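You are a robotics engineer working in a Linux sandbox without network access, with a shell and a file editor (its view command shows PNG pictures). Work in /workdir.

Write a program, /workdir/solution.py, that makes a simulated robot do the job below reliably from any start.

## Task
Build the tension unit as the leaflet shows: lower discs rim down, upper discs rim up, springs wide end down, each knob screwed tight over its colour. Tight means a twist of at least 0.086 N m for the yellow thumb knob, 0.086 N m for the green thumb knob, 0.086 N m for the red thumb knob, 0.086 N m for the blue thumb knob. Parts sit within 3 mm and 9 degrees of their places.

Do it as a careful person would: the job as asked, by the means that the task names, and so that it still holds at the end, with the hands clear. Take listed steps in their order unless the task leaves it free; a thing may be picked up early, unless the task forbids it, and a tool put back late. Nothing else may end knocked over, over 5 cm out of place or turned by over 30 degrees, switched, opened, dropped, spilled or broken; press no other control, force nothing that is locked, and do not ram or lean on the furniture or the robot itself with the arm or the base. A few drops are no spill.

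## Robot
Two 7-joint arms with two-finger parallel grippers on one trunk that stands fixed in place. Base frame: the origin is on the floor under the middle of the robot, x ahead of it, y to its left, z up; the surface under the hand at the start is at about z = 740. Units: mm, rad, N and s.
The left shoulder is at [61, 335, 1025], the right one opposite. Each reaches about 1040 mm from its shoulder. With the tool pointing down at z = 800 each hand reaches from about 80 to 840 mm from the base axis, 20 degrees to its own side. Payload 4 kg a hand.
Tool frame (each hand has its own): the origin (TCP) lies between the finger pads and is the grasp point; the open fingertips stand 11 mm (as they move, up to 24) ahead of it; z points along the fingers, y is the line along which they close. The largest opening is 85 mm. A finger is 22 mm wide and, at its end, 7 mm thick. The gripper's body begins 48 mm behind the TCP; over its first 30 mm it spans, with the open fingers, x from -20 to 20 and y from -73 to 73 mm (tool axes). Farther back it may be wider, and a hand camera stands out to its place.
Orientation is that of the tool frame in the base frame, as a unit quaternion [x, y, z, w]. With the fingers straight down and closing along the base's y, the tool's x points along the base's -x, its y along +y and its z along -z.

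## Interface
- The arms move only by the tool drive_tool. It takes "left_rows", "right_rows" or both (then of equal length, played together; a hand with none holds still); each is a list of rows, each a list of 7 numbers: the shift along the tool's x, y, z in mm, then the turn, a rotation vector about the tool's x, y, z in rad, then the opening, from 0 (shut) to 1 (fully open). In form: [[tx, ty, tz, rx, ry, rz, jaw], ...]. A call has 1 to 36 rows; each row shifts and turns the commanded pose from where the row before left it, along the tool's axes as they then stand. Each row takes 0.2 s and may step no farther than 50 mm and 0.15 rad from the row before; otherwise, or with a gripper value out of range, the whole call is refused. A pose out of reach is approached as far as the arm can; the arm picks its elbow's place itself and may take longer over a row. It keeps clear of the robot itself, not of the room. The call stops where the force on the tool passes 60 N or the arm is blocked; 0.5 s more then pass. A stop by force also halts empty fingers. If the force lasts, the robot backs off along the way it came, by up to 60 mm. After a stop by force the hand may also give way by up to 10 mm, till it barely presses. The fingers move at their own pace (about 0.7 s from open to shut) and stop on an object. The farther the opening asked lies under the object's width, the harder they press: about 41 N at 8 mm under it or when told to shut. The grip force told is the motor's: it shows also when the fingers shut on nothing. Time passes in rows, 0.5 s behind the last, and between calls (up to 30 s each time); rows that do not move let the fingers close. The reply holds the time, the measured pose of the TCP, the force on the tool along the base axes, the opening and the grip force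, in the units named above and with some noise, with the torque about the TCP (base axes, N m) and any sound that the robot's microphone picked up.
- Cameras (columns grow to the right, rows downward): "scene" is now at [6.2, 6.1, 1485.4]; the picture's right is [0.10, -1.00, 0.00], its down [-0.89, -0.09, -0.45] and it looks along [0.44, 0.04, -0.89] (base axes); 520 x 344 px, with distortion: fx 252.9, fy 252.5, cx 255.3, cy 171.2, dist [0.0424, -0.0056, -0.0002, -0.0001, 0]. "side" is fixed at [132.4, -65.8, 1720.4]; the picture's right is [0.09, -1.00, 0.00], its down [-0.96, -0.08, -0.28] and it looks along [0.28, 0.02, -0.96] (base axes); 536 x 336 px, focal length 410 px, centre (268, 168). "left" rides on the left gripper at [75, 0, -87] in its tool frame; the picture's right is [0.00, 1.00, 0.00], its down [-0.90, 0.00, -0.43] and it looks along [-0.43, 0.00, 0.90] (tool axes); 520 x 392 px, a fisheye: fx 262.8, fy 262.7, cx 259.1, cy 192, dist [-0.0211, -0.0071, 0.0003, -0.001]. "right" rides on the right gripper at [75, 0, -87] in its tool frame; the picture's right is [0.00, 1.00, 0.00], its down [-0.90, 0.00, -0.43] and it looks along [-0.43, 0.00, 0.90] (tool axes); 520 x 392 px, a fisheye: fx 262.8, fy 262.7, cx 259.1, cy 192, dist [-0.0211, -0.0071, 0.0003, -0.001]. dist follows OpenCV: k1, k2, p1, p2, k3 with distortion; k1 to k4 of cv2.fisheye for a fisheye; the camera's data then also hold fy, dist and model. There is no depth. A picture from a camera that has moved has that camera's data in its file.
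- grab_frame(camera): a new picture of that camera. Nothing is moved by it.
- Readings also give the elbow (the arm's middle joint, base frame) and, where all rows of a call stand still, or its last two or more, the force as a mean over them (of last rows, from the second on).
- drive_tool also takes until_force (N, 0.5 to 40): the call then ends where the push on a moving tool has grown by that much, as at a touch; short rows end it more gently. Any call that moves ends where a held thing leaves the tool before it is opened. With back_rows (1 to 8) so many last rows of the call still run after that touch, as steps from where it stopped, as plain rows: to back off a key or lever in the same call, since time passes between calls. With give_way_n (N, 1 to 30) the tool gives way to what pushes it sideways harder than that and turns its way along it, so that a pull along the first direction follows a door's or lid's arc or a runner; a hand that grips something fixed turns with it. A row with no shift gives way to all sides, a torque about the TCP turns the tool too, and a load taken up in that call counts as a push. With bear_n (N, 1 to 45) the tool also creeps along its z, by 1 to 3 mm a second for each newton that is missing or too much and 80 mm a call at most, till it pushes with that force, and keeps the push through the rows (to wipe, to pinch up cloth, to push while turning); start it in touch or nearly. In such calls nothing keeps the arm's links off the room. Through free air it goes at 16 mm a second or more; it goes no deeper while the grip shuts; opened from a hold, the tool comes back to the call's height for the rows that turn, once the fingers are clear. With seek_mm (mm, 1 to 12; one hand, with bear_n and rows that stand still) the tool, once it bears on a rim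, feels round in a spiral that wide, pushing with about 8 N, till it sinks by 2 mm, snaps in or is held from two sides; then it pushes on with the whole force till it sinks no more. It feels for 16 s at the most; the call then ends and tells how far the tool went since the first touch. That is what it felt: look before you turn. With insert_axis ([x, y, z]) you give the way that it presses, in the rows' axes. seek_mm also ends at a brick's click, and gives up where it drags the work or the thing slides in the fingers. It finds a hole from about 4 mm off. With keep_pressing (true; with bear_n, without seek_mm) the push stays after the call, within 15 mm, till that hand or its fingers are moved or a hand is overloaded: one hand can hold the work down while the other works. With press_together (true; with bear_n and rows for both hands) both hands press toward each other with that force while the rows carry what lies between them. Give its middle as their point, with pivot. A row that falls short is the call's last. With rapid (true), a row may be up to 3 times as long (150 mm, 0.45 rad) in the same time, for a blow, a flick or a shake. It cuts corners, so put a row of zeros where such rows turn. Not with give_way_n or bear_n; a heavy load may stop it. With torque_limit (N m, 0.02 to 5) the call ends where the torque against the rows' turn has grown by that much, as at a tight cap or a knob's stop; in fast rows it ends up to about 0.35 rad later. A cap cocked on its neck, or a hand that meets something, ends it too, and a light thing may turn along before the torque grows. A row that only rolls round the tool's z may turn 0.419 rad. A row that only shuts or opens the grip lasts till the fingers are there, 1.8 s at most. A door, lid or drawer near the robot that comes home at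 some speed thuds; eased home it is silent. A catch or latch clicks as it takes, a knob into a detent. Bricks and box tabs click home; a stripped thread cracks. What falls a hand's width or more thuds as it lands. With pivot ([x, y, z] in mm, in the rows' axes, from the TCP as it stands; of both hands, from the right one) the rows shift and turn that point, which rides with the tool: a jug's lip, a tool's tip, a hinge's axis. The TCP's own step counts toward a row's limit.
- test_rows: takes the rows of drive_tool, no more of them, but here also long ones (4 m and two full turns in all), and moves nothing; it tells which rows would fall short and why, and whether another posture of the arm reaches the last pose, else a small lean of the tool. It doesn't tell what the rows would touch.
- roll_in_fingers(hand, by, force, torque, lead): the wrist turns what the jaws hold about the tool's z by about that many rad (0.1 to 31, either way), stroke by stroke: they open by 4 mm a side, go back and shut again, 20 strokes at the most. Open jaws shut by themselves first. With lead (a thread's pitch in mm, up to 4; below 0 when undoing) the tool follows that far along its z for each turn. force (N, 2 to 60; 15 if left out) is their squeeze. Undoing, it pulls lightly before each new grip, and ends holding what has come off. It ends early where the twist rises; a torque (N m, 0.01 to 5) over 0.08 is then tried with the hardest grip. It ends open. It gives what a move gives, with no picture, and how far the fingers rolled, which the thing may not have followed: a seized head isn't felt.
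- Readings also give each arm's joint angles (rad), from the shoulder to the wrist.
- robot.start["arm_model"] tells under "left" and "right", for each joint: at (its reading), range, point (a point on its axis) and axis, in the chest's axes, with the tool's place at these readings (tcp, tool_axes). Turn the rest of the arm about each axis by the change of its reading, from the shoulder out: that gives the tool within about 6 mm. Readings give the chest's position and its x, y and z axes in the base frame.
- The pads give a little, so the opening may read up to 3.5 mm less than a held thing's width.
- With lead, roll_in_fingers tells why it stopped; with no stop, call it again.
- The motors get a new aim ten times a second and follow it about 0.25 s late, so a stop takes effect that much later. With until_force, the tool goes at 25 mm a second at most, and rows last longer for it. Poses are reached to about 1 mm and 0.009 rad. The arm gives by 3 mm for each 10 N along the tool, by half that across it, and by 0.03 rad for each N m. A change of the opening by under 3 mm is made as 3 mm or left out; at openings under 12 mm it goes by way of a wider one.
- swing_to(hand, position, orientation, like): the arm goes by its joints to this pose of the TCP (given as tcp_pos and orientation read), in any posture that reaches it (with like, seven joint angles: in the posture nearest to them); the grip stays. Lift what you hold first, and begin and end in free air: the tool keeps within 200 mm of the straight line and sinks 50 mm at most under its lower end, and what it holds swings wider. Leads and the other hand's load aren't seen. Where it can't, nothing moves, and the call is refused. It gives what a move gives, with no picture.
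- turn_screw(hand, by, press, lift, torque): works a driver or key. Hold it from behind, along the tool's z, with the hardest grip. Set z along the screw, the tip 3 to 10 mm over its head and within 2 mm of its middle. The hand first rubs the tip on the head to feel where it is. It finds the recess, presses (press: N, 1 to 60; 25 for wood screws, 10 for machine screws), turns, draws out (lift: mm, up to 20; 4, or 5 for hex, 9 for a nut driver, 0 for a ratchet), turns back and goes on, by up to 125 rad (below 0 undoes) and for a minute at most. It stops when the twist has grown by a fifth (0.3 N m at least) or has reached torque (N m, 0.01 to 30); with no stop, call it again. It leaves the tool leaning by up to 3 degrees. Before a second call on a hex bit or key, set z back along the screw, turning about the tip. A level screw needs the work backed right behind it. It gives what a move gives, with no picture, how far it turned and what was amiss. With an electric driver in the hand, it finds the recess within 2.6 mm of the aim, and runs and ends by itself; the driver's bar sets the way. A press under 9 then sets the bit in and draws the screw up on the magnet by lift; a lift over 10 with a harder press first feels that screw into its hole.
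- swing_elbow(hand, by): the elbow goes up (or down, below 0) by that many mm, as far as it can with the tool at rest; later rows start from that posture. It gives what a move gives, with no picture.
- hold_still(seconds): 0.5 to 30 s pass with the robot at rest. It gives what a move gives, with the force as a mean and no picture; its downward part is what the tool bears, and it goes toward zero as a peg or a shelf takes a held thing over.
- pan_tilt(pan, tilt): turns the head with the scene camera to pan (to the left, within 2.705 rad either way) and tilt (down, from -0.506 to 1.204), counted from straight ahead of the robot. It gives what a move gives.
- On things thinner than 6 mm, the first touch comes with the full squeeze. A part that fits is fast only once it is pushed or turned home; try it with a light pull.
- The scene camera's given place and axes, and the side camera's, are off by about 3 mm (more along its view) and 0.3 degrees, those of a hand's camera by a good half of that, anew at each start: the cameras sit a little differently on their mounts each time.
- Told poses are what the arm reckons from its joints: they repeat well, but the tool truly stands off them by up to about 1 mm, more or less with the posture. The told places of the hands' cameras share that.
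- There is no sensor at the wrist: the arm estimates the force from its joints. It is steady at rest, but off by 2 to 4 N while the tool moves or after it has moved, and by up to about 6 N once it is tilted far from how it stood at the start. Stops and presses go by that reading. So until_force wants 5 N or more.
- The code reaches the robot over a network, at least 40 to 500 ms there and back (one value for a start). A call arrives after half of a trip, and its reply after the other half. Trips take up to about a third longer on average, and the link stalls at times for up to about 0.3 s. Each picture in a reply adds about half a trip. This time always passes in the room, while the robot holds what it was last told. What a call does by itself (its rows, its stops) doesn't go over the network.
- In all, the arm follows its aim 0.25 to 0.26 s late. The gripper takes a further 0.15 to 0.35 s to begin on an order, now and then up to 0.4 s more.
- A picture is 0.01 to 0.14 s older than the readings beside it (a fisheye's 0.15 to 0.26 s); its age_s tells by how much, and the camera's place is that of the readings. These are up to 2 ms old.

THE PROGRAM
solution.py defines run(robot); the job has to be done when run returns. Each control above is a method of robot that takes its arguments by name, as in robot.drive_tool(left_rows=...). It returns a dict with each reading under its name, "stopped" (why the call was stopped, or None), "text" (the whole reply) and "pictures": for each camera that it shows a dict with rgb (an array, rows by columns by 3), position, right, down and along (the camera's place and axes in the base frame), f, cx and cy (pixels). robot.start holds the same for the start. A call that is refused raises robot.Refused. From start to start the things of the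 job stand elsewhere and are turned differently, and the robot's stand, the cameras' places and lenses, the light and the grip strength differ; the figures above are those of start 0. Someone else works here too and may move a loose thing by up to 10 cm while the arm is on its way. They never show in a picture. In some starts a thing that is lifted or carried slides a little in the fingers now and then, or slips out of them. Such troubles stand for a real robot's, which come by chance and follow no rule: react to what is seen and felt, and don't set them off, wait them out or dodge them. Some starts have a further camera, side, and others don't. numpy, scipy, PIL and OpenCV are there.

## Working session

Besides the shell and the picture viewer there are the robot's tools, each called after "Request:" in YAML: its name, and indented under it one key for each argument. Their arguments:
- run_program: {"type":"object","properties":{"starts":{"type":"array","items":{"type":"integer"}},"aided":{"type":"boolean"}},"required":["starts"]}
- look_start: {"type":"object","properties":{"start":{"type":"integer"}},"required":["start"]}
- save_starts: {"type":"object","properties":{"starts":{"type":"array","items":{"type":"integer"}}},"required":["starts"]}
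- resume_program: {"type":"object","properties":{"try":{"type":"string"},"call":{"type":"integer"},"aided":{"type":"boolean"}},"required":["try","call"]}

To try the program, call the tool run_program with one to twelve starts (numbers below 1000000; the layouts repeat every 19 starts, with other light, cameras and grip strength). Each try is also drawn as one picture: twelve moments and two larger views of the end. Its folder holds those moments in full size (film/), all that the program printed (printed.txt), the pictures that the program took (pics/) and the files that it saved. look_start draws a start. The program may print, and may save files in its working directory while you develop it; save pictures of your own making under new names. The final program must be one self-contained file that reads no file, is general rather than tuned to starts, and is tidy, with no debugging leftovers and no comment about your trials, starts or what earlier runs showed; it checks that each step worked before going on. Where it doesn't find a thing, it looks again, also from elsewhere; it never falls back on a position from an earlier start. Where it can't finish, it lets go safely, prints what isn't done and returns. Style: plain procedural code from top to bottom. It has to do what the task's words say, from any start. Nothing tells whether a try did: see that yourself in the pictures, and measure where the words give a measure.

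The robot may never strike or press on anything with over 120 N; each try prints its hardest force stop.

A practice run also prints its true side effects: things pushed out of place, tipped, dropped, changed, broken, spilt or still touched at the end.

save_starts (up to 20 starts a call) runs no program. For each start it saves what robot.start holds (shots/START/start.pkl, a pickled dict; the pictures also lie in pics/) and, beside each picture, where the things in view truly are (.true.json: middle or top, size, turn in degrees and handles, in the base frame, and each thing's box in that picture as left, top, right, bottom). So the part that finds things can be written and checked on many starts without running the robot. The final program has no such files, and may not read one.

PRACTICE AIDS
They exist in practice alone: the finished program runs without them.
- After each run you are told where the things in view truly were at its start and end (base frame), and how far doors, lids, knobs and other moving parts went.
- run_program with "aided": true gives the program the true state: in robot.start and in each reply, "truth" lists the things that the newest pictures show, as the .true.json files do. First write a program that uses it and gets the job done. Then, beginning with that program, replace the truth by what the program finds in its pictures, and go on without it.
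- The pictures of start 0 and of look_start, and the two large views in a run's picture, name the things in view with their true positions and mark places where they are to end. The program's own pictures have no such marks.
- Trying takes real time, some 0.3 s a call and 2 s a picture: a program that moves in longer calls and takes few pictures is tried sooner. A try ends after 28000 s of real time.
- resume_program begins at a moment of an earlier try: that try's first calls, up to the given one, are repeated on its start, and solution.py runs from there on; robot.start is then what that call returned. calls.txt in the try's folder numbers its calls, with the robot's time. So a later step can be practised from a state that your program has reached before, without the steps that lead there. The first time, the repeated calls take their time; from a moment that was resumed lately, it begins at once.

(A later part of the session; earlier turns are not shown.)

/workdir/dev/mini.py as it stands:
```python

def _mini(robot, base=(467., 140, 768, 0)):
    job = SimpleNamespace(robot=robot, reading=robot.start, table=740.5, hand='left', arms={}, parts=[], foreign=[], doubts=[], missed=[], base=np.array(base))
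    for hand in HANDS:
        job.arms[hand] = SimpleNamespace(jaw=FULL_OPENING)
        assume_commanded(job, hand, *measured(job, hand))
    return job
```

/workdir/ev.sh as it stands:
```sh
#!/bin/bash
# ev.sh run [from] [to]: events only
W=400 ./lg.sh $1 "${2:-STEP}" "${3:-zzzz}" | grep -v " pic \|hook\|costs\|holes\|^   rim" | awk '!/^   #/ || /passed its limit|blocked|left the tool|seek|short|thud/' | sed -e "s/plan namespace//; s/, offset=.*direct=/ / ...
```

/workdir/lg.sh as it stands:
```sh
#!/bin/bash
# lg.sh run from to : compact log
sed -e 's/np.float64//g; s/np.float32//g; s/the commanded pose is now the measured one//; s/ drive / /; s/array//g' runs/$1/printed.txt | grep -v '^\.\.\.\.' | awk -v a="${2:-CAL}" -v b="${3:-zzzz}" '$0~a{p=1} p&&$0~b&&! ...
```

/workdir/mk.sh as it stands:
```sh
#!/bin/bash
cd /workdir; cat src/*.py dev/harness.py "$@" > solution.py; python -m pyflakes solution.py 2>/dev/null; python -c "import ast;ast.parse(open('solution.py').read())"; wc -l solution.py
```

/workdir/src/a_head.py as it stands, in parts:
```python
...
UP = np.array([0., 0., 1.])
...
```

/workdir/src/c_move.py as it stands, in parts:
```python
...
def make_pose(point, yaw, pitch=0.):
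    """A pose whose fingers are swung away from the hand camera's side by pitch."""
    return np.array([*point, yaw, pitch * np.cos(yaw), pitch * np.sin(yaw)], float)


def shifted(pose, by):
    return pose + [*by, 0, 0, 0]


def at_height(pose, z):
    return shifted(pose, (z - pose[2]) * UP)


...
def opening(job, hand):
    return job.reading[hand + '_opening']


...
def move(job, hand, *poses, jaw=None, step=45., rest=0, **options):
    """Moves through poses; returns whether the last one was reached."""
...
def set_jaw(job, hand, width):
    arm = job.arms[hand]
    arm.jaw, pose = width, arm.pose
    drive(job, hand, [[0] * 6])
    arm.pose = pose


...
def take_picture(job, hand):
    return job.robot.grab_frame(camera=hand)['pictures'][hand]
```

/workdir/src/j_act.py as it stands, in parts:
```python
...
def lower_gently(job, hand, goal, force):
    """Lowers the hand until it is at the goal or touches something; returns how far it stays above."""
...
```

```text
truly, at the start (base frame, mm): eyelet bar middle [381.0, 238.0, 750.0], turned -83.0 degrees; tension disc middle [450.0, 265.0, 758.0], turned 77.0 degrees; tension disc middle [462.0, 313.0, 761.0], turned 77.0 degrees; tension spring middle [466.0, -130.0, 757.0], turned -94.0 degrees; tension disc middle [501.0, 253.0, 758.0], turned 77.0 degrees; tension disc middle [512.0, 301.0, 761.0], turned 77.0 degrees; tension spring middle [518.0, -134.0, 757.0], turned -94.0 degrees; tension disc middle [551.0, 241.0, 758.0], turned 77.0 degrees; tension disc middle [563.0, 289.0, 761.0], turned 77.0 degrees; tension spring middle [570.0, -138.0, 757.0], turned -94.0 degrees; tension disc middle [602.0, 229.0, 758.0], turned 77.0 degrees; tension disc middle [614.0, 277.0, 761.0], turned 77.0 degrees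; tension spring middle [621.0, -141.0, 757.0], turned -94.0 degrees; yellow thumb knob middle [566.0, -187.0, 757.0], turned -94.0 degrees; green thumb knob middle [458.0, -56.0, 749.0], turned 164.0 degrees; red thumb knob middle [618.0, -223.0, 753.0], turned -94.0 degrees
truly, at the end (base frame, mm): eyelet bar middle [596.0, 41.0, 778.0], turned -90.0 degrees; tension disc middle [567.0, -38.0, 775.0], turned 71.0 degrees; tension disc middle [567.0, -38.0, 780.0], turned -6.0 degrees; tension spring middle [567.0, 118.0, 788.0], turned 179.0 degrees; tension disc middle [567.0, 14.0, 775.0], turned 4.0 degrees; tension disc middle [567.0, 14.0, 780.0], turned 0.0 degrees; tension spring middle [567.0, 65.0, 788.0], turned 169.0 degrees; tension disc middle [567.0, 66.0, 775.0], turned 82.0 degrees; tension disc middle [567.0, 66.0, 780.0], turned 3.0 degrees; tension spring middle [566.0, -38.0, 788.0], turned 7.0 degrees; tension disc middle [567.0, 118.0, 775.0], turned -92.0 degrees; tension disc middle [567.0, 118.0, 780.0], turned -1.0 degrees; tension spring middle [566.0, 14.0, 788.0], turned -78.0 degrees; yellow thumb knob middle [567.0, 118.0, 806.0], turned -2.0 degrees; green thumb knob middle [567.0, 66.0, 806.0], turned 135.0 degrees; red thumb knob middle [567.0, 14.0, 806.0], turned 12.0 degrees
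s: 2', 'stopped: the twist at the wrist rose to the torque asked for']
   turns 5.224738471820741 2
ALL DONE
   #297 t=1233.9 drive r n=19  [292.2, -591.2, 1009.7] yaw -1.439 z(0.003 0.000) op 32.6 g 0.0 F [-0.7, 0.4, -0.3] Tz -0.14 q [-1.71  1.8   0.73  1.49  1.7 ] 
cpu 40.7
....................................................................................................
....................................................................................................
....................................................................................................
....................................................................................................
....................................................................................................
....................................................................................................
....................................................................................................
....................................................................................................
....................................................................................................
....................................................................................................
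....................................................................................................
....................................................................................................
....................................................................................................
....................................................................................................
....................................................................................................
....................................................................................................
....................................................................................................
....................................................................................................
....................................................................................................
....................................................................................................
....................................................................................................
....................................................................................................

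start 27: the program ran to its end; ended at 1355 s after 340 calls; force stops 0; side effects: none; picture: runs/023_start27/film.png
truly, at the start (base frame, mm): eyelet bar middle [571.0, 65.0, 750.0], turned -78.0 degrees; tension disc middle [562.0, 327.0, 758.0], turned 69.0 degrees; tension disc middle [580.0, 374.0, 761.0], turned 69.0 degrees; tension spring middle [606.0, -99.0, 757.0], turned -93.0 degrees; tension disc middle [610.0, 309.0, 758.0], turned 69.0 degrees; tension disc middle [628.0, 355.0, 761.0], turned 69.0 degrees; tension spring middle [658.0, -102.0, 757.0], turned -93.0 degrees; tension disc middle [659.0, 290.0, 758.0], turned 69.0 degrees; tension disc middle [677.0, 337.0, 761.0], turned 69.0 degrees; tension spring middle [710.0, -105.0, 757.0], turned -93.0 degrees; tension disc middle [707.0, 272.0, 758.0], turned 69.0 degrees; tension disc middle [725.0, 318.0, 761.0], turned 69.0 degrees; tension spring middle [762.0, -107.0, 757.0], turned -93.0 degrees; yellow thumb knob middle [637.0, 63.0, 749.0], turned -19.0 degrees; green thumb knob middle [545.0, -137.0, 749.0], turned 127.0 degrees; red thumb knob middle [786.0, -48.0, 749.0], turned -131.0 degrees
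truly, at the end (base frame, mm): eyelet bar middle [746.0, 90.0, 778.0], turned -90.0 degrees; tension disc middle [717.0, 12.0, 775.0], turned 4.0 degrees; tension disc middle [717.0, 12.0, 780.0], turned 55.0 degrees; tension disc middle [717.0, 64.0, 775.0], turned 63.0 degrees; tension disc middle [718.0, 64.0, 780.0], turned -8.0 degrees; tension disc middle [717.0, 117.0, 775.0], turned 45.0 degrees; tension disc middle [717.0, 117.0, 780.0], turned -4.0 degrees; tension spring middle [717.0, 65.0, 788.0], turned -9.0 degrees; tension disc middle [717.0, 168.0, 775.0], turned 64.0 degrees; tension disc middle [717.0, 168.0, 780.0], turned -2.0 degrees; tension spring middle [716.0, 12.0, 788.0], turned -79.0 degrees; yellow thumb knob middle [717.0, 168.0, 806.0], turned -93.0 degrees; green thumb knob middle [717.0, 116.0, 806.0], turned 83.0 degrees; red thumb knob middle [717.0, 64.0, 806.0], turned 161.0 degrees; blue thumb knob middle [717.0, 12.0, 806.0], turned -39.0 degrees; small brown carton back bottom flap middle [546.0, -595.0, 750.0], turned to 0.0 degrees (shut 90.0, open 0.0)
truly, parts that move: small brown carton back bottom flap turns from 90 (shut) to 0 (open) degrees: 0 at the start, 0 to 0 on the way, 0 at the end
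es: 2', 'stopped: the twist at the wrist rose to the torque asked for']
   turns 5.344263834082754 2
ALL DONE
   #340 t=1354.8 drive l n=21  [287.8, 588.6, 1010.9] yaw 1.446 z(-0.000 -0.003) op 33.1 g 0.0 F [0.5, -0.4, -0.7] Tz -0.1 q [ 0.76  1.85 -0.11  1.18  2.69] 
cpu 40.7
....................................................................................................
....................................................................................................
....................................................................................................
....................................................................................................
....................................................................................................
....................................................................................................
....................................................................................................
....................................................................................................
....................................................................................................
....................................................................................................
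....................................................................................................
....................................................................................................
....................................................................................................
....................................................................................................
....................................................................................................
....................................................................................................
....................................................................................................
....................................................................................................
....................................................................................................
....................................................................................................
....................................................................................................
....................................................................................................

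start 28: the program ran to its end; ended at 1252 s after 275 calls; force stops 0; side effects: none; picture: runs/023_start28/film.png
truly, at the start (base frame, mm): eyelet bar middle [538.0, 216.0, 750.0], turned -92.0 degrees; tension disc middle [334.0, 416.0, 758.0], turned 80.0 degrees; tension disc middle [342.0, 465.0, 761.0], turned 80.0 degrees; tension spring middle [325.0, -8.0, 757.0], turned -91.0 degrees; tension disc middle [385.0, 406.0, 758.0], turned 80.0 degrees; tension disc middle [394.0, 456.0, 761.0], turned 80.0 degrees; tension spring middle [377.0, -9.0, 757.0], turned -91.0 degrees; tension disc middle [436.0, 397.0, 758.0], turned 80.0 degrees; tension disc middle [445.0, 447.0, 761.0], turned 80.0 degrees; tension spring middle [429.0, -9.0, 757.0], turned -91.0 degrees; tension disc middle [487.0, 388.0, 758.0], turned 80.0 degrees; tension disc middle [496.0, 438.0, 761.0], turned 80.0 degrees; tension spring middle [481.0, -10.0, 757.0], turned -91.0 degrees; yellow thumb knob middle [428.0, -59.0, 757.0], turned -91.0 degrees; green thumb knob middle [323.0, 90.0, 749.0], turned 53.0 degrees; red thumb knob middle [600.0, -68.0, 749.0], turned -6.0 degrees
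truly, at the end (base frame, mm): eyelet bar middle [496.0, 191.0, 778.0], turned -90.0 degrees; tension disc middle [467.0, 112.0, 775.0], turned -10.0 degrees; tension disc middle [467.0, 112.0, 780.0], turned -10.0 degrees; tension spring middle [467.0, 269.0, 788.0], turned -47.0 degrees; tension disc middle [466.0, 165.0, 775.0], turned 7.0 degrees; tension disc middle [467.0, 164.0, 780.0], turned -9.0 degrees; tension spring middle [467.0, 216.0, 788.0], turned -64.0 degrees; tension disc middle [467.0, 216.0, 775.0], turned 62.0 degrees; tension disc middle [467.0, 216.0, 780.0], turned 1.0 degrees; tension spring middle [466.0, 164.0, 788.0], turned -172.0 degrees; tension disc middle [467.0, 268.0, 775.0], turned 72.0 degrees; tension disc middle [467.0, 268.0, 780.0], turned 0.0 degrees; tension spring middle [467.0, 112.0, 788.0], turned -110.0 degrees; yellow thumb knob middle [467.0, 268.0, 806.0], turned -170.0 degrees; green thumb knob middle [467.0, 216.0, 806.0], turned -25.0 degrees; red thumb knob middle [467.0, 164.0, 806.0], turned -161.0 degrees
es: 2', 'stopped: the twist at the wrist rose to the torque asked for']
   turns 5.477635676393763 2
ALL DONE
   #275 t=1251.7 drive l n=16  [288.8, 589.8, 1009.8] yaw 1.445 z(0.004 0.001) op 32.6 g 0.0 F [-0.6, -0.7, -1.1] Tz -0.09 q [-0.23  1.83  0.04  1.17  2.51] 
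cpu 36.9
....................................................................................................
....................................................................................................
....................................................................................................
....................................................................................................
....................................................................................................
....................................................................................................
....................................................................................................
....................................................................................................
....................................................................................................
....................................................................................................
....................................................................................................
....................................................................................................
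....................................................................................................
....................................................................................................
....................................................................................................
....................................................................................................
....................................................................................................
....................................................................................................
....................................................................................................
....................................................................................................
....................................................................................................
....................................................................................................

start 29: the program ran to its end; ended at 1391 s after 338 calls; force stops 0; side effects: none; picture: runs/023_start29/film.png
truly, at the start (base frame, mm): eyelet bar middle [336.0, 352.0, 750.0], turned 78.0 degrees; tension disc middle [404.0, 357.0, 758.0], turned 94.0 degrees; tension disc middle [400.0, 406.0, 761.0], turned 94.0 degrees; tension spring middle [378.0, -36.0, 757.0], turned 110.0 degrees; tension disc middle [456.0, 360.0, 758.0], turned 94.0 degrees; tension disc middle [452.0, 410.0, 761.0], turned 94.0 degrees; tension spring middle [451.0, -40.0, 757.0], turned -90.0 degrees; tension disc middle [508.0, 364.0, 758.0], turned 94.0 degrees; tension disc middle [504.0, 414.0, 761.0], turned 94.0 degrees; tension spring middle [503.0, -40.0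, 757.0], turned -90.0 degrees; tension disc middle [559.0, 367.0, 758.0], turned 94.0 degrees; tension disc middle [556.0, 417.0, 761.0], turned 94.0 degrees; tension spring middle [555.0, -40.0, 757.0], turned -90.0 degrees; yellow thumb knob middle [439.0, 4.0, 749.0], turned -148.0 degrees; green thumb knob middle [344.0, -106.0, 749.0], turned 76.0 degrees; red thumb knob middle [595.0, -21.0, 749.0], turned -169.0 degrees
truly, at the end (base frame, mm): eyelet bar middle [546.0, 140.0, 778.0], turned 90.0 degrees; tension disc middle [516.0, 218.0, 775.0], turned 80.0 degrees; tension disc middle [516.0, 218.0, 780.0], turned -1.0 degrees; tension spring middle [517.0, 218.0, 788.0], turned 15.0 degrees; tension disc middle [517.0, 167.0, 775.0], turned 38.0 degrees; tension disc middle [517.0, 167.0, 780.0], turned 2.0 degrees; tension spring middle [517.0, 113.0, 788.0], turned 161.0 degrees; tension disc middle [517.0, 114.0, 775.0], turned 67.0 degrees; tension disc middle [517.0, 114.0, 780.0], turned -5.0 degrees; tension spring middle [517.0, 63.0, 788.0], turned 168.0 degrees; tension disc middle [517.0, 62.0, 775.0], turned 75.0 degrees; tension disc middle [517.0, 62.0, 780.0], turned 63.0 degrees; tension spring middle [518.0, 166.0, 788.0], turned -179.0 degrees; yellow thumb knob middle [517.0, 218.0, 806.0], turned 20.0 degrees; green thumb knob middle [517.0, 166.0, 806.0], turned 19.0 degrees; red thumb knob middle [517.0, 114.0, 806.0], turned 74.0 degrees
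okes: 2', 'stopped: the twist at the wrist rose to the torque asked for']
   turns 5.452648350328335 2
ALL DONE
   #338 t=1390.6 drive l n=18  [289.2, 589.6, 1009.7] yaw 1.449 z(0.001 0.001) op 33.3 g 0.1 F [-0.5, 1.0, 1.5] Tz -0.31 q [-0.4   1.83  0.07  1.17  2.47] 
cpu 48.0
....................................................................................................
....................................................................................................
....................................................................................................
....................................................................................................
....................................................................................................
....................................................................................................
....................................................................................................
....................................................................................................
....................................................................................................
....................................................................................................
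....................................................................................................
....................................................................................................
....................................................................................................
....................................................................................................
....................................................................................................
....................................................................................................
....................................................................................................
....................................................................................................
....................................................................................................
....................................................................................................
....................................................................................................
....................................................................................................

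start 30: the program ran to its end; ended at 1292 s after 317 calls; force stops 0; side effects: none; picture: runs/023_start30/film.png
truly, at the start (base frame, mm): eyelet bar middle [365.0, 124.0, 750.0], turned 116.0 degrees; tension disc middle [369.0, 294.0, 758.0], turned 116.0 degrees; tension disc middle [347.0, 339.0, 761.0], turned 116.0 degrees; tension spring middle [350.0, -31.0, 757.0], turned -91.0 degrees; tension disc middle [416.0, 317.0, 758.0], turned 116.0 degrees; tension disc middle [394.0, 362.0, 761.0], turned 116.0 degrees; tension spring middle [402.0, -33.0, 757.0], turned -91.0 degrees; tension disc middle [463.0, 340.0, 758.0], turned 116.0 degrees; tension disc middle [441.0, 385.0, 761.0], turned 116.0 degrees; tension spring middle [454.0, -34.0, 757.0], turned -91.0 degrees; tension disc middle [509.0, 363.0, 758.0], turned 116.0 degrees; tension disc middle [488.0, 408.0, 761.0], turned 116.0 degrees; tension spring middle [506.0, -35.0, 757.0], turned -91.0 degrees; yellow thumb knob middle [453.0, -113.0, 754.0], turned -75.0 degrees; green thumb knob middle [276.0, 27.0, 749.0], turned 177.0 degrees; red thumb knob middle [611.0, -98.0, 749.0], turned -131.0 degrees
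truly, at the end (base frame, mm): eyelet bar middle [496.0, 141.0, 778.0], turned 90.0 degrees; tension disc middle [467.0, 218.0, 775.0], turned -3.0 degrees; tension disc middle [467.0, 219.0, 780.0], turned 94.0 degrees; tension disc middle [467.0, 166.0, 775.0], turned 106.0 degrees; tension disc middle [467.0, 166.0, 780.0], turned -2.0 degrees; tension disc middle [467.0, 114.0, 775.0], turned 11.0 degrees; tension disc middle [467.0, 114.0, 780.0], turned -7.0 degrees; tension spring middle [467.0, 166.0, 788.0], turned -81.0 degrees; tension disc middle [467.0, 62.0, 775.0], turned 101.0 degrees; tension disc middle [467.0, 62.0, 780.0], turned 88.0 degrees; tension spring middle [467.0, 114.0, 788.0], turned -109.0 degrees; yellow thumb knob middle [467.0, 218.0, 806.0], turned -98.0 degrees; green thumb knob middle [467.0, 166.0, 806.0], turned 103.0 degrees; red thumb knob middle [467.0, 114.0, 806.0], turned 58.0 degrees; blue thumb knob middle [467.0, 62.0, 806.0], turned -145.0 degrees; small brown carton back bottom flap middle [296.0, -545.0, 750.0], turned to 0.0 degrees (shut 90.0, open 0.0)
truly, parts that move: small brown carton back bottom flap turns from 90 (shut) to 0 (open) degrees: 0 at the start, 0 to 0 on the way, 0 at the end
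es: 2', 'stopped: the twist at the wrist rose to the torque asked for']
   turns 5.391532852181046 2
ALL DONE
   #317 t=1291.9 drive l n=17  [288.6, 589.3, 1009.5] yaw 1.442 z(0.001 -0.002) op 32.7 g 0.0 F [-0.3, -3.0, 2.5] Tz -0.17 q [ 0.8   1.86 -0.12  1.18  2.71] 
cpu 43.0
....................................................................................................
....................................................................................................
....................................................................................................
....................................................................................................
....................................................................................................
....................................................................................................
....................................................................................................
....................................................................................................
....................................................................................................
....................................................................................................
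....................................................................................................
....................................................................................................
....................................................................................................
....................................................................................................
....................................................................................................
....................................................................................................
....................................................................................................
....................................................................................................
....................................................................................................
....................................................................................................
....................................................................................................
....................................................................................................
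```

```bash
cd /workdir; for s in 19 20 21 22 23 24 25 26 27 28 29 30; do echo "== $s"; awk '/^STEP/{st=$0} /LOST|MISSED|set down|stray|clear |near None/{print st, "|", $0}' runs/023_start$s/printed.txt | sed 's/np.float64//g; s/array//g; s/  */ /g' | cut -c1-150; done; cp solution.py dev/sol_023.py
```

```text
== 19
== 20
STEP eyelet bar | LOST [455.8 90. 805.8 1.57 0. -0. ]
STEP knob at green | MISSED
STEP knob at red | LOST [453.9 64.5 824.9 -0.31 -0. 0. ]
STEP knob at red | set down ((-104.69888449071763), ([384.87, 62.84, 758.63, -1.16, -0.51, 1.16]), ([378.15, 78.12, 739.93]))
== 21
STEP eyelet bar | MISSED
== 22
STEP spring at blue | near None
== 23
STEP spring at yellow | set down ((-66.59070185942895), ([385.45, 49.09, 758.04, 1.18, -0.5 , -1.2 ]), ([377.28, 29.53, 740.02]))
STEP spring at yellow | set down ((-103.71652116989068), ([385.83, 122.17, 758.32, 1.18, -0.49, -1.19]), ([377.28, 101.53, 740.02]))
STEP spring at yellow | set down ((-103.37384375427581), ([385.08, 74.61, 758.34, 1.22, -0.45, -1.21]), ([377.28, 53.53, 740.02]))
STEP spring at blue | near None
== 24
== 25
STEP spring at blue | near None
STEP knob at yellow | MISSED
STEP knob at red | MISSED
== 26
STEP spring at blue | near None
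== 27
STEP eyelet bar | set down ((-35.05497399197118), ([601.4 , 175.05, 765.9 , 1.57, -0. , -0.08]), ([601.4 , 173.37, 739.97]))
STEP knob at red | MISSED
STEP knob at red | set down ((-103.17178172678342), ([571.39, 26.16, 767.36, 0.49, 0.35, 0.19]), ([577.4 , 29.37, 739.97]))
STEP knob at blue | set down ((-91.852167455768), ([577.4 , 101.37, 766.47, 0.58, 0. , 0. ]), ([577.4 , 101.37, 739.97]))
== 28
== 29
STEP eyelet bar | MISSED
STEP spring at blue | near None
STEP spring at blue | near None
STEP knob at red | LOST [455.7 64.2 806.8 -0.1 0. -0. ]
== 30
STEP spring at yellow | LOST [359.6 9.3 806.4 0.85 0. -0. ]
```

```bash
cd /workdir; for s in 20 29 30; do grep -B3 "^LOST" runs/023_start$s/printed.txt | sed 's/ q \[[^]]*\]//; s/z([^)]*)//; s/the commanded.*//' | cut -c1-200; done; W=170 ./ev.sh 023_start23 "spring at yellow" "spring at green"; W=170 ./ev.sh 023_start27 "eyelet" "lower disc";  W=170 ./ev.sh 023_start27 "knob at red"
```

```text
   #34 t=76.6 drive l n=7 {'until_force': 12} [405.5, 142.4, 766.1] yaw 2.014  op 26.2 g 0.0 F [0.0, -2.0, 0.1] Tz 0.08 
   #35 t=78.4 drive l n=1  [405.6, 142.3, 766.5] yaw 2.014  op 11.9 g 26.0 F [0.8, -1.8, 0.2] Tz -0.02 
   #36 t=80.6 drive l n=15  [455.8, 90.0, 805.8] yaw 1.568  op 0.0 g 21.5 F [-0.3, -0.3, -1.4] Tz 0.1 ['stopped in row 7 (left hand): the held thing left the tool; 
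LOST [455.8   90.   805.8    1.57   0.    -0.  ]
--
   #259 t=911.1 drive r n=6 {'until_force': 12} [633.3, -159.2, 767.2] yaw 0.172  op 38.1 g 0.0 F [0.8, 0.0, 0.9] Tz 0.26 
   #260 t=912.7 drive r n=1  [633.3, -159.3, 767.2] yaw 0.172  op 24.5 g 25.5 F [0.7, 0.2, 0.9] Tz 0.25 
   #261 t=916.4 drive r n=20  [453.9, 64.5, 824.9] yaw -0.313  op 0.0 g 21.0 F [0.9, 1.0, 0.6] Tz -0.13 ['stopped in row 14 (right hand): the held thing left the tool; 
LOST [453.9   64.5  824.9   -0.31  -0.     0.  ]
   #273 t=930.1 drive l n=6 {'until_force': 12} [595.7, -20.5, 767.1] yaw 0.315  op 39.2 g 0.1 F [-0.4, 1.2, -1.2] Tz -0.32 
   #274 t=931.6 drive l n=1  [595.8, -20.5, 767.4] yaw 0.315  op 24.4 g 26.5 F [-0.3, 1.2, -1.1] Tz -0.34 
   #275 t=934.7 drive l n=21  [455.7, 64.2, 806.8] yaw -0.096  op 0.0 g 21.3 F [-0.4, 0.5, -0.7] Tz -0.28 ['stopped in row 11 (left hand): the held thing left the tool; 
LOST [455.7  64.2 806.8  -0.1   0.   -0. ]
   #137 t=285.3 drive l n=5 {'until_force': 12} [350.1, -31.0, 773.5] yaw 1.044  op 26.7 g 0.0 F [-0.3, -0.6, 1.9] Tz -0.08 
   #138 t=286.6 drive l n=1  [351.0, -30.9, 774.8] yaw 1.044  op 13.2 g 21.8 F [-1.6, -0.7, 3.1] Tz 0.02 
   #139 t=287.9 drive l n=20  [359.6, 9.3, 806.4] yaw 0.847  op 0.0 g 18.0 F [0.8, -1.5, 1.2] Tz -0.16 ['stopped in row 4 (left hand): the held thing left the tool; 
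LOST [359.6    9.3  806.4    0.85   0.    -0.  ]
STEP spring at yellow
 hands [(25.1, 'left'), (32.5, 'right')]
 near (([-4., -2., 0.]), 0.93)
 near (([-4., 0., 0.]), 0.92)
 fit spring [347.4 -93.19 746.71] [-0.96 -0.07 -0.28] misfit 0.06
 (cost=(85.07), pose=([340.02, -93.72, 766.91, 0.07, 0.45, 0.03]), pitch=(-1.40) False)
 set down ((-66.59), ([385.45, 49.09, 758.04, 1.18, -0.5 , -1.2 ]), ([377.28, 29.53, 740.02]))
 hands [(38.4, 'left'), (47.9, 'right')]
 near (([16., 12., 4.]), 0.95)
 hands [(20.2, 'left'), (27.7, 'right')]
 near (([-2., 0., 0.]), 0.94)
 near (([-2., 0., 0.]), 0.95)
 fit spring [393.5 42.95 745.18] [ 0.06 0.99 -0.11] misfit 0.02
 (cost=(77.64), pose=([393.89, 49.55, 766.91, 4.65, -0.02, -0.4 ]), pitch=(-1.28) False)
 set down ((-103.71), ([385.83, 122.17, 758.32, 1.18, -0.49, -1.19]), ([377.28, 101.53, 740.02]))
 hands [(37.3, 'left'), (48.4, 'right')]
 near (([ 8., 18., 4.]), 0.95)
 hands [(19.7, 'left'), (32.7, 'right')]
 near (([0., 2., 0.]), 0.94)
 near (([-2., -2., 0.]), 0.94)
 fit spring [386.17 120.36 745.04] [ 0.58 0.81 -0.11] misfit 0.06
 (cost=(76.57), pose=([390.02, 125.74, 766.91, 4.09, -0.23, -0.33]), pitch=(-1.28) False)
 set down ((-103.37), ([385.08, 74.61, 758.34, 1.22, -0.45, -1.21]), ([377.28, 53.53, 740.02]))
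 hands [(38.6, 'left'), (47.5, 'right')]
 near (([ 0., -2., 4.]), 0.94)
 near (([-2., -2., 4.]), 0.94)
 fit spring [377.62 50.85 748.38] [0. 0. 1.] misfit 0.03
 (cost=(0.55), pose=([377.62, 50.85, 765.38, -0.61, 0. , 0. ]), pitch=(0.0) True)
STEP eyelet bar
 hands [(20.8, 'left'), (80.0, 'right')]
 near (([0., 4., 0.]), 0.85)
 near (([0., 2., 0.]), 0.94)
 bar [581.96 14.05 751.46 560.58 115.3 751.44] 103.48
 (cost=(9.58), pose=([570.93, 66.32, 767.38, 1.78, 0.02, -0.08]), pitch=(-0.08) True)
 set down ((-35.05), ([601.4 , 175.05, 765.9 , 1.57, -0. , -0.08]), ([601.4 , 173.37, 739.97]))
 hands [(90.4, 'left'), (295.8, 'right')]
 near (([ 0., 4., -3.]), 0.84)
 near (([ 0., -2., -3.]), 0.91)
 bar [601.9 121.32 750.71 601.76 225.19 750.69] 103.86
 (cost=(8.98), pose=([601.82, 174.93, 766.63, 1.57, 0. , -0.08]), pitch=(-0.08) True)
STEP knob at red
 hands [(99.7, 'left'), (93.2, 'right')]
 near (([ 0., -2., 0.]), 0.88)
 near (([0., 0., 0.]), 0.92)
 fit red [787.46 -47.65 748.08] [0. 0. 1.] misfit 0.01
 (cost=(73.18), pose=([784.01, -48.08, 766.18, 0.12, 0.2 , 0.02]), pitch=(0.20) False)
MISSED
 hands [(104.9, 'left'), (92.2, 'right')]
 near (([ 8. , 64. , 3.89]), 0.9)
 hands [(85.4, 'left'), (84.1, 'right')]
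 near (([-2., 0., 0.]), 0.82)
 near (([-2., 2., 0.]), 0.88)
 fit red [795.16 18.26 749.55] [0. 0. 1.] misfit 0.01
 (cost=(80.29), pose=([788.47, 16.93, 766.86, 0.2 , 0.39, 0.08]), pitch=(0.39) False)
 set down ((-103.17), ([571.39, 26.16, 767.36, 0.49, 0.35, 0.19]), ([577.4 , 29.37, 739.97]))
 hands [(16.4, 'left'), (72.8, 'right')]
 near (([ 2., -2., 4.]), 0.94)
 near (([-2., -2., 4.]), 0.94)
 fit red [578.13 28.28 748.78] [0. 0. 1.] misfit 0.00
 (cost=(1.40), pose=([578.13, 28.28, 766.28, -0.28, 0. , 0. ]), pitch=(0.0) True)
 turns 1.99 0
 turns 3.99 0
 turns 5.26 1
 turns 5.26 2
STEP knob at blue
 hands [(82.5, 'left'), (78.0, 'right')]
 near (([2., 0., 0.]), 0.95)
 near (([ 2., -2., 0.]), 0.94)
 fit blue [ 656.11 -152.26 756.31] [0. 0. 1.] misfit 0.01
 (cost=(62.91), pose=([ 656.11, -152.26, 773.81, -1.65, 0. , 0. ]), pitch=(0.0) False)
 set down ((-91.85), ([577.4 , 101.37, 766.47, 0.58, 0. , 0. ]), ([577.4 , 101.37, 739.97]))
 hands [(18.5, 'left'), (73.7, 'right')]
 near (([ 2., -2., 4.]), 0.94)
 near (([-2., -2., 4.]), 0.95)
 fit blue [578.34 99.92 747.6 ] [0. 0. 1.] misfit 0.01
 (cost=(3.68), pose=([577. , 100.34, 765.27, -0.3 , 0.08, -0.02]), pitch=(0.08) True)
 turns 1.99 0
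 turns 3.99 0
 turns 5.33 1
 turns 5.34 2
ALL DONE
cpu 40.7
```

```bash
cd /workdir; for s in 22 23 25 26 29; do grep "spring" runs/023_start$s/printed.txt | grep "PART\|FOREIGN" | tr '\n' ' '; echo; W=170 ./ev.sh 023_start$s "spring at blue" "knob"; done
```

```text
PART spring [452.04  42.05 752.11] 0.88 0.89 PART spring [504.04  42.05 752.11] 0.86 0.85 PART spring [558.04  42.05 752.11] 0.88 0.88 PART spring [610.04  40.05 752.11] 0.88 0.87 FOREIGN spring [410.04 -55.95 752.11] 0.71 FOREIGN spring [604.04 586.05 752.11] 0.94 FOREIGN spring [604.04 646.05 752.11] 0.94 FOREIGN spring [622.04 664.05 752.11] 0.80 FOREIGN spring [540.04 716.05 752.11] 0.93 FOREIGN spring [602.04 716.05 752.11] 0.93 
STEP spring at blue
 hands [(18.5, 'left'), (22.2, 'right')]
 near None
 hands [(18.8, 'left'), (22.5, 'right')]
 near (([76., -6., 0.]), 0.7)
 hands [(15.4, 'left'), (19.1, 'right')]
 near (([12., 92., 0.]), 0.89)
 hands [(11.0, 'left'), (16.0, 'right')]
 near (([2., 4., 0.]), 0.78)
 near (([4., 2., 0.]), 0.95)
 fit spring [504.01 42.6 757.41] [0. 0. 1.] misfit 0.02
 (cost=(0.55), pose=([504.01, 42.6 , 774.41, -0.46, 0. , 0. ]), pitch=(0.0) True)
PART spring [351.28 -90.47 752.02] 0.90 0.29 PART spring [ 431.28 -102.47  752.02] 0.89 0.88 PART spring [ 483.28 -106.47  752.02] 0.88 0.88 PART spring [ 535.28 -110.47  752.02] 0.90 0.90 FOREIGN spring [553.28 437.53 752.02] 0.91 FOREIGN spring [555.28 495.53 752.02] 0.94 FOREIGN spring [649.28 509.53 752.02] 0.72 FOREIGN spring [489.28 565.53 752.02] 0.93 FOREIGN spring [647.28 535.53 752.02] 0.76 FOREIGN spring [511.28 565.53 752.02] 0.92 FOREIGN spring [551.28 565.53 752.02] 0.93 FOREIGN spring [705.28 551.53 752.02] 0.82 
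STEP spring at blue
 hands [(16.7, 'left'), (20.2, 'right')]
 near None
 hands [(16.8, 'left'), (20.8, 'right')]
 near (([48., 98., 0.]), 0.94)
 hands [(12.6, 'left'), (19.6, 'right')]
 near (([-2., -2., 0.]), 0.83)
 near (([-2., -4., 0.]), 0.95)
 fit spring [ 482.79 -107.18 756.35] [0. 0. 1.] misfit 0.09
 (cost=(0.63), pose=([ 482.79, -107.18, 773.35, -0.69, 0. , 0. ]), pitch=(0.0) True)
PART spring [330.43  -5.98 752.16] 0.91 0.91 PART spring [382.43  -5.98 752.16] 0.87 0.86 PART spring [434.43  -3.98 752.16] 0.88 0.89 PART spring [486.43  -1.98 752.16] 0.88 0.88 FOREIGN spring [506.43 538.02 752.16] 0.93 FOREIGN spring [506.43 596.02 752.16] 0.94 FOREIGN spring [502.43 666.02 752.16] 0.94 FOREIGN spring [462.43 666.02 752.16] 0.93 FOREIGN spring [440.43 666.02 752.16] 0.93 
STEP spring at blue
 hands [(14.6, 'left'), (15.1, 'right')]
 near None
 hands [(15.3, 'left'), (16.4, 'right')]
 near (([-60., 100., 0.]), 0.92)
 hands [(9.7, 'left'), (13.6, 'right')]
 near (([ 2., -2., 0.]), 0.79)
 near (([ 4., -2., 0.]), 0.95)
 fit spring [382.03 -3.12 757.15] [0. 0. 1.] misfit 0.01
 (cost=(0.56), pose=([382.03, -3.12, 774.15, -0.69, 0. , 0. ]), pitch=(0.0) True)
PART spring [ 465.56 -132.07  752.24] 0.88 0.89 PART spring [ 517.56 -136.07  752.24] 0.88 0.88 PART spring [ 571.56 -138.07  752.24] 0.87 0.87 PART spring [ 619.56 -140.07  752.24] 0.87 0.86 FOREIGN spring [ 417.56 -254.07  752.24] 0.74 FOREIGN spring [ 747.56 -256.07  752.24] 0.76 FOREIGN spring [ 787.56 -254.07  752.24] 0.74 FOREIGN spring [ 811.56 -256.07  752.24] 0.79 FOREIGN spring [603.56 385.93 752.24] 0.90 FOREIGN spring [605.56 445.93 752.24] 0.93 FOREIGN spring [619.56 465.93 752.24] 0.81 FOREIGN spring [539.56 515.93 752.24] 0.93 FOREIGN spring [559.56 515.93 752.24] 0.92 FOREIGN spring [603.56 515.93 752.24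] 0.93 
STEP spring at blue
 hands [(22.1, 'left'), (27.5, 'right')]
 near None
 hands [(51.2, 'left'), (42.7, 'right')]
 near (([-76., -8., 0.]), 0.95)
 hands [(21.4, 'left'), (13.9, 'right')]
 near (([-2., 0., 0.]), 0.75)
 near (([-2., -2., 0.]), 0.95)
 fit spring [ 569.5 -137.2 758.12] [0. 0.16 0.99] misfit 0.02
 (cost=(6.69), pose=([ 569.5 , -135.5 , 775.03, -1.57, -0. , -0.1 ]), pitch=(-0.06) True)
PART spring [377.68 -38.44 751.98] 0.87 0.43 PART spring [451.68 -42.44 751.98] 0.89 0.90 PART spring [503.68 -40.44 751.98] 0.87 0.86 PART spring [555.68 -40.44 751.98] 0.87 0.87 FOREIGN spring [ 357.68 -154.44  751.98] 0.74 FOREIGN spring [553.68 485.56 751.98] 0.94 FOREIGN spring [555.68 545.56 751.98] 0.94 FOREIGN spring [655.68 569.56 751.98] 0.81 FOREIGN spring [647.68 587.56 751.98] 0.76 FOREIGN spring [551.68 615.56 751.98] 0.94 FOREIGN spring [489.68 615.56 751.98] 0.93 FOREIGN spring [661.68 613.56 751.98] 0.80 
STEP spring at blue
 hands [(15.7, 'left'), (15.1, 'right')]
 near (([-8., 0., 0.]), 0.77)
 near (([0., 0., 0.]), 0.73)
 fit spring [ 393.31 -153.77 746.37] [ 0.99 -0.07 -0.12] misfit 0.60
 hands [(19.5, 'left'), (10.8, 'right')]
 near (([6. , 2. , 5.62]), 0.72)
 near (([-4. , 2. , 5.62]), 0.74)
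 fit spring [ 388.77 -153.68 746.53] [-0.99 -0.05 -0.15] misfit 0.59
 hands [(14.1, 'left'), (20.3, 'right')]
 near None
 hands [(17.6, 'left'), (20.5, 'right')]
 near None
 hands [(15.0, 'left'), (17.8, 'right')]
 near (([-2., 2., 0.]), 0.74)
 near (([-2., 4., 0.]), 0.95)
 fit spring [504.07 -40.86 756.7 ] [0. 0. 1.] misfit 0.01
 (cost=(3.68), pose=([504.07, -40.86, 773.7 , 1.5 , 0. , 0. ]), pitch=(0.0) True)
```

```bash
cd /workdir; cat > dev/sc2.py <<'EOF'
def _find(robot, job, hand, p):
    for dx in (0, 20, -20):
        move(job, hand, at_height(job.arms[hand].pose, 800), make_pose([p[0] + dx, p[1], 850], -.3), jaw=60, rest=1)
        take_picture(job, hand)
        ds = [t for t in robot.truth if 'disc' in t['name'] and np.linalg.norm(t['centre'] - p) < 60]
        if ds:
            t = min(ds, key=lambda t: np.linalg.norm(t['centre'] - p)); print('TRUE', t['centre'], t['yaw'], t['tilt']); return np.array(t['centre'])
    print('TRUE none'); return p
def _push(job, hand, p, q, extra=1.5):
    d = q - p; yaw = np.arctan2(d[1], d[0]) + np.pi / 2; yaw = (yaw + .3 + np.pi / 2) % np.pi - np.pi / 2 - .3
    u = d / np.linalg.norm(d)
    pose = make_pose([p[0], p[1], 765], yaw)
    move(job, hand, at_height(pose, 800), shifted(pose, 10 * UP), jaw=31)
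    lower_gently(job, hand, shifted(pose, -5 * UP), 6)
    low = shifted(at_height(pose, job.arms[hand].pose[2]), -extra * UP)
    move(job, hand, low, shifted(low, d + u * (opening(job, hand) / 2 - 12.3)), step=10, rest=1)
    move(job, hand, shifted(job.arms[hand].pose, -2 * u + 3 * UP), shifted(job.arms[hand].pose, -2 * u + 15 * UP))
def _run(robot):
    job = _mini(robot); hand = 'left'; p = home = np.array([329., 146, 742])
    for extra, yaw in [(8, -.3), (8, 0), (8, .3), (12, -.3), (12, 0), (6, .1)]:
        p = _find(robot, job, hand, p)
        if np.linalg.norm(p - home) > 10: _push(job, hand, p, home); p = _find(robot, job, hand, home)
        pose = make_pose([p[0], p[1], 765], yaw)
        move(job, hand, shifted(pose, 10 * UP), jaw=29)
        lower_gently(job, hand, shifted(pose, -5 * UP), 6)
        move(job, hand, shifted(job.arms[hand].pose, -extra * UP), rest=2)
        set_jaw(job, hand, 0)
        low = job.arms[hand].pose; o = opening(job, hand); gf = job.reading['left_grip_force']; ok = None; F = job.reading['left_wrist_force']
        if o > 15:
            a = shifted(low, (extra + 5) * UP)
            ok = [move(job, hand, a, step=3)] + [move(job, hand, shifted(a, [0, -45, 0]), a, shifted(a, [45, 0, 0]), a, step=45) and opening(job, hand) for _ in range(2) if opening(job, hand) > 20]
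            if opening(job, hand) > 20: move(job, hand, shifted(low, (extra + 1) * UP))
        print('RES', extra, yaw, p, o, gf, F, ok, opening(job, hand))
        set_jaw(job, hand, 36)
    p = _find(robot, job, hand, p)
    for q in ([300, 100, 742], [290, 180, 742], [280, 180, 742], [262, 180, 742]):
        q = np.array(q, float); _push(job, hand, p, q); print('RES push', q); p = _find(robot, job, hand, q)
    # edge by touch
    pose = make_pose([228, 130, 757], 0)
    move(job, hand, at_height(pose, 800), pose, jaw=32)
    move(job, hand, shifted(pose, [25, 0, 0]), step=3, until_force=6)
    print('RES edge', job.arms[hand].pose)
    move(job, hand, shifted(job.arms[hand].pose, [-5, 0, 0])); move(job, hand, at_height(job.arms[hand].pose, 800))
EOF
./mk.sh dev/mini.py dev/sc2.py
```

```text
1382 solution.py
```

Request:
resume_program:
  try: "018_start14"
  call: 157
  aided: true

```text
start 14: the program ran to its end; ended at 471 s after 103 calls; force stops 0; side effects: none; picture: runs/024_start14/film.png
truly, at the start (base frame, mm): eyelet bar middle [370.0, 120.0, 750.0], turned -66.0 degrees; tension disc middle [334.0, 300.0, 758.0], turned 107.0 degrees; tension disc middle [320.0, 348.0, 761.0], turned 107.0 degrees; tension spring middle [334.0, -45.0, 757.0], turned -94.0 degrees; tension disc middle [384.0, 315.0, 758.0], turned 107.0 degrees; tension disc middle [370.0, 363.0, 761.0], turned 107.0 degrees; tension spring middle [385.0, -49.0, 757.0], turned -94.0 degrees; tension disc middle [434.0, 330.0, 758.0], turned 107.0 degrees; tension disc middle [419.0, 378.0, 761.0], turned 107.0 degrees; tension spring middle [437.0, -52.0, 757.0], turned -94.0 degrees; tension disc middle [484.0, 345.0, 758.0], turned 107.0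 degrees; tension disc middle [469.0, 393.0, 761.0], turned 107.0 degrees; tension spring middle [489.0, -56.0, 757.0], turned -94.0 degrees; yellow thumb knob middle [435.0, -118.0, 757.0], turned 52.0 degrees; green thumb knob middle [276.0, 54.0, 749.0], turned -143.0 degrees; red thumb knob middle [609.0, -112.0, 749.0], turned 108.0 degrees
truly, at the end (base frame, mm): eyelet bar middle [496.0, 140.0, 778.0], turned -90.0 degrees; tension disc middle [364.0, 273.0, 742.0], turned 76.0 degrees; tension disc middle [263.0, 179.0, 742.0], turned -93.0 degrees; tension spring middle [334.0, -45.0, 757.0], turned -94.0 degrees; tension disc middle [369.0, 363.0, 761.0], turned 107.0 degrees; tension spring middle [385.0, -49.0, 757.0], turned -94.0 degrees; tension disc middle [466.0, 166.0, 775.0], turned 100.0 degrees; tension disc middle [419.0, 378.0, 761.0], turned 107.0 degrees; tension spring middle [437.0, -52.0, 757.0], turned -94.0 degrees; tension disc middle [442.0, 86.0, 770.0], turned 139.0 degrees; tension disc middle [468.0, 393.0, 761.0], turned 107.0 degrees; tension spring middle [489.0, -56.0, 757.0], turned -94.0 degrees; yellow thumb knob middle [435.0, -118.0, 757.0], turned 52.0 degrees; green thumb knob middle [276.0, 54.0, 749.0], turned -143.0 degrees; red thumb knob middle [609.0, -112.0, 749.0], turned 108.0 degrees; blue thumb knob middle [382.0, -99.0, 757.0], turned -94.0 degrees
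 129.5, 757.0] yaw -0.000 z(0.000 0.002) op 31.8 g 0.1 F [1.0, 2.0, 1.0] Tz 0.02 q [-0.33  2.44  0.98  0.23  1.3 ] 
   #103 t=471.0 drive l n=1  [236.3, 129.9, 799.8] yaw -0.000 z(0.000 0.000) op 31.8 g 0.0 F [2.4, 0.9, 0.3] Tz -0.02 q [-0.62  2.4   0.76  0.42  1.5 ] 
cpu 1.2
....................................................................................................
....................................................................................................
....................................................................................................
....................................................................................................
....................................................................................................
....................................................................................................
....................................................................................................
....................................................................................................
....................................................................................................
....................................................................................................
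....................................................................................................
....................................................................................................
....................................................................................................
....................................................................................................
....................................................................................................
....................................................................................................
....................................................................................................
....................................................................................................
....................................................................................................
....................................................................................................
....................................................................................................
....................................................................................................
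```

```bash
cd /workdir; grep -A12 "CRASH" runs/024_start14/printed.txt; grep "RES\|TRUE" runs/024_start14/printed.txt
```

```text
TRUE [329.0, 146.0, 742.0] -79.0 180
RES 8 -0.3 [329. 146. 742.] 24.8 24.7 [-0.7, 2.2, 23.1] [False] 0.0
TRUE none
RES 8 0 [329. 146. 742.] 24.8 26.0 [-0.3, 2.1, 23.6] [False] 0.0
TRUE [328.0, 145.0, 742.0] -82.0 180
RES 8 0.3 [328. 145. 742.] 24.4 26.4 [-1.3, 1.0, 24.8] [False] 0.0
TRUE none
RES 12 -0.3 [328. 145. 742.] 24.1 26.3 [-2.4, 3.4, 32.4] [np.True_, 24.1, 23.7] 20.7
TRUE [327.0, 141.0, 742.0] -89.0 180
RES 12 0 [327. 141. 742.] 24.8 26.5 [-1.4, 3.7, 34.4] [False] 13.3
TRUE [327.0, 140.0, 742.0] -93.0 180
RES 6 0.1 [327. 140. 742.] 24.8 26.7 [-0.9, 2.3, 16.5] [False] 0.0
TRUE [327.0, 140.0, 742.0] -101.0 180
RES push [300. 100. 742.]
TRUE [300.0, 101.0, 742.0] -106.0 180
RES push [290. 180. 742.]
TRUE none
RES push [280. 180. 742.]
TRUE [280.0, 179.0, 742.0] -98.0 180
RES push [262. 180. 742.]
TRUE [263.0, 179.0, 742.0] -93.0 180
RES edge [240.8 129.8 757.    0.    0.    0. ]
```

```bash
cd /workdir; python - <<'EOF'
s=open('/workdir/dev/sc2.py').read()
s=s[:s.index('def _run')]+'''def _run(robot):
    job = _mini(robot); hand = 'left'; p = home = np.array([329., 146, 742]); E = 251.8
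    for d in (3, 3, 4, 4, 5, 5, 6, 6, 7, 2, 2, 8):
        p = _find(robot, job, hand, p)
        q = np.array([E + d, p[1], 742]); _push(job, hand, p, q)
        pose = make_pose([E - 11.5, p[1], 759], 0)
        move(job, hand, at_height(pose, 780), jaw=36)
        r = lower_gently(job, hand, pose, 6)
        set_jaw(job, hand, 0)
        o = opening(job, hand); gf = job.reading['left_grip_force']; ok = None; F = job.reading['left_wrist_force']
        a = make_pose([300, 146, 772], np.random.uniform(-.3, .5))
        ok = [move(job, hand, at_height(pose, 772), a)] + [move(job, hand, shifted(a, [0, -90, 0]), a, shifted(a, [45, 0, 0]), a, step=45) and opening(job, hand) for _ in range(3) if opening(job, hand) > 20]
        print('RES', d, p, r, o, gf, F, ok, opening(job, hand))
        if opening(job, hand) < 15: break
        move(job, hand, at_height(a, 764.5)); set_jaw(job, hand, 36); p = np.array([314., 146, 742])
'''
open('/workdir/dev/sc2.py','w').write(s)
EOF
./mk.sh dev/mini.py dev/sc2.py
```

```text
1371 solution.py
```

Request:
resume_program:
  try: "018_start14"
  call: 157
  aided: true

```text
start 14: the program ran to its end; ended at 334 s after 11 calls; force stops 0; side effects: none; picture: runs/025_start14/film.png
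truly, at the start (base frame, mm): eyelet bar middle [370.0, 120.0, 750.0], turned -66.0 degrees; tension disc middle [334.0, 300.0, 758.0], turned 107.0 degrees; tension disc middle [320.0, 348.0, 761.0], turned 107.0 degrees; tension spring middle [334.0, -45.0, 757.0], turned -94.0 degrees; tension disc middle [384.0, 315.0, 758.0], turned 107.0 degrees; tension disc middle [370.0, 363.0, 761.0], turned 107.0 degrees; tension spring middle [385.0, -49.0, 757.0], turned -94.0 degrees; tension disc middle [434.0, 330.0, 758.0], turned 107.0 degrees; tension disc middle [419.0, 378.0, 761.0], turned 107.0 degrees; tension spring middle [437.0, -52.0, 757.0], turned -94.0 degrees; tension disc middle [484.0, 345.0, 758.0], turned 107.0 degrees; tension disc middle [469.0, 393.0, 761.0], turned 107.0 degrees; tension spring middle [489.0, -56.0, 757.0], turned -94.0 degrees; yellow thumb knob middle [435.0, -118.0, 757.0], turned 52.0 degrees; green thumb knob middle [276.0, 54.0, 749.0], turned -143.0 degrees; red thumb knob middle [609.0, -112.0, 749.0], turned 108.0 degrees
truly, at the end (base frame, mm): eyelet bar middle [496.0, 140.0, 778.0], turned -90.0 degrees; tension disc middle [364.0, 273.0, 742.0], turned 76.0 degrees; tension disc middle [274.0, 147.0, 742.0], turned -73.0 degrees; tension spring middle [334.0, -45.0, 757.0], turned -94.0 degrees; tension disc middle [369.0, 363.0, 761.0], turned 107.0 degrees; tension spring middle [385.0, -49.0, 757.0], turned -94.0 degrees; tension disc middle [466.0, 166.0, 775.0], turned 100.0 degrees; tension disc middle [419.0, 378.0, 761.0], turned 107.0 degrees; tension spring middle [437.0, -52.0, 757.0], turned -94.0 degrees; tension disc middle [442.0, 86.0, 770.0], turned 139.0 degrees; tension disc middle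 [468.0, 393.0, 761.0], turned 107.0 degrees; tension spring middle [489.0, -56.0, 757.0], turned -94.0 degrees; yellow thumb knob middle [435.0, -118.0, 757.0], turned 52.0 degrees; green thumb knob middle [276.0, 54.0, 749.0], turned -143.0 degrees; red thumb knob middle [609.0, -112.0, 749.0], turned 108.0 degrees; blue thumb knob middle [382.0, -99.0, 757.0], turned -94.0 degrees
-1.07  2.45  1.42  0.77  0.87] 
   #11 t=334.0 drive l n=5  [300.3, 146.4, 772.1] yaw -0.251 z(-0.002 -0.004) op 0.0 g 21.2 F [0.0, 0.3, 1.5] Tz -0.03 q [-1.14  2.3   1.27  0.86  1.45] 
RES 3 [329. 146. 742.] -0.7000000000000455 0.0 21.9 [1.3, 1.2, 0.6] [np.True_] 0.0
cpu 0.6
....................................................................................................
....................................................................................................
....................................................................................................
....................................................................................................
....................................................................................................
....................................................................................................
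....................................................................................................
....................................................................................................
....................................................................................................
....................................................................................................
....................................................................................................
....................................................................................................
....................................................................................................
....................................................................................................
....................................................................................................
....................................................................................................
....................................................................................................
....................................................................................................
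....................................................................................................
....................................................................................................
....................................................................................................
....................................................................................................
```

```bash
cd /workdir; grep -A12 "CRASH" runs/025_start14/printed.txt; grep "RES\|TRUE" runs/025_start14/printed.txt
```

```text
TRUE [329.0, 146.0, 742.0] -79.0 180
RES 3 [329. 146. 742.] -0.7000000000000455 0.0 21.9 [1.3, 1.2, 0.6] [np.True_] 0.0
```

```bash
cd /workdir; W=250 ./lg.sh 025_start14 TRUE | sed 's/ q \[[^]]*\]//; s/z([^)]*)//' | cut -c1-150 | head -14
```

```text
TRUE [329.0, 146.0, 742.0] -79.0 180
   #3 t=318.2 l n=13  [329.2, 146.2, 775.4] yaw -1.571  op 30.7 g 0.0 F [1.4, -0.1, 2.4] Tz 0.24 
   #4 t=319.9 l n=3 {'until_force': 6} [329.4, 145.7, 763.6] yaw -1.571  op 30.7 g 0.1 F [1.1, 0.5, 2.5] Tz 0.19 ['stopped in row 3 (left hand): the f
   #5 t=321.1 l n=1 {'until_force': 6} [329.5, 145.9, 763.6] yaw -1.569  op 30.7 g 0.0 F [0.8, 0.4, 3.0] Tz 0.14 ['stopped in row 1 (left hand): the f
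   #6 t=324.0 l n=11  [250.8, 146.4, 763.1] yaw -1.569  op 31.1 g 0.4 F [1.2, -0.1, 4.1] Tz 0.12 
   #7 t=325.4 l n=3  [253.4, 146.4, 776.8] yaw -1.568  op 30.7 g 0.0 F [0.0, -0.6, 0.8] Tz 0.02 
   #8 t=328.7 l n=13  [240.5, 145.5, 779.6] yaw -0.004  op 35.5 g 0.0 F [0.3, 1.5, 1.6] Tz 0.09 
   #9 t=330.6 l n=5 {'until_force': 6} [239.3, 146.4, 758.3] yaw -0.004  op 35.5 g 0.0 F [1.3, 1.3, 0.7] Tz 0.02 
   #10 t=332.1 l n=1  [239.4, 146.4, 758.5] yaw -0.004  op 0.0 g 21.9 F [1.3, 1.2, 0.6] Tz 0.01 
   #11 t=334.0 l n=5  [300.3, 146.4, 772.1] yaw -0.251  op 0.0 g 21.2 F [0.0, 0.3, 1.5] Tz -0.03 
RES 3 [329. 146. 742.] -0.7000000000000455 0.0 21.9 [1.3, 1.2, 0.6] [np.True_] 0.0
cpu 0.6
```

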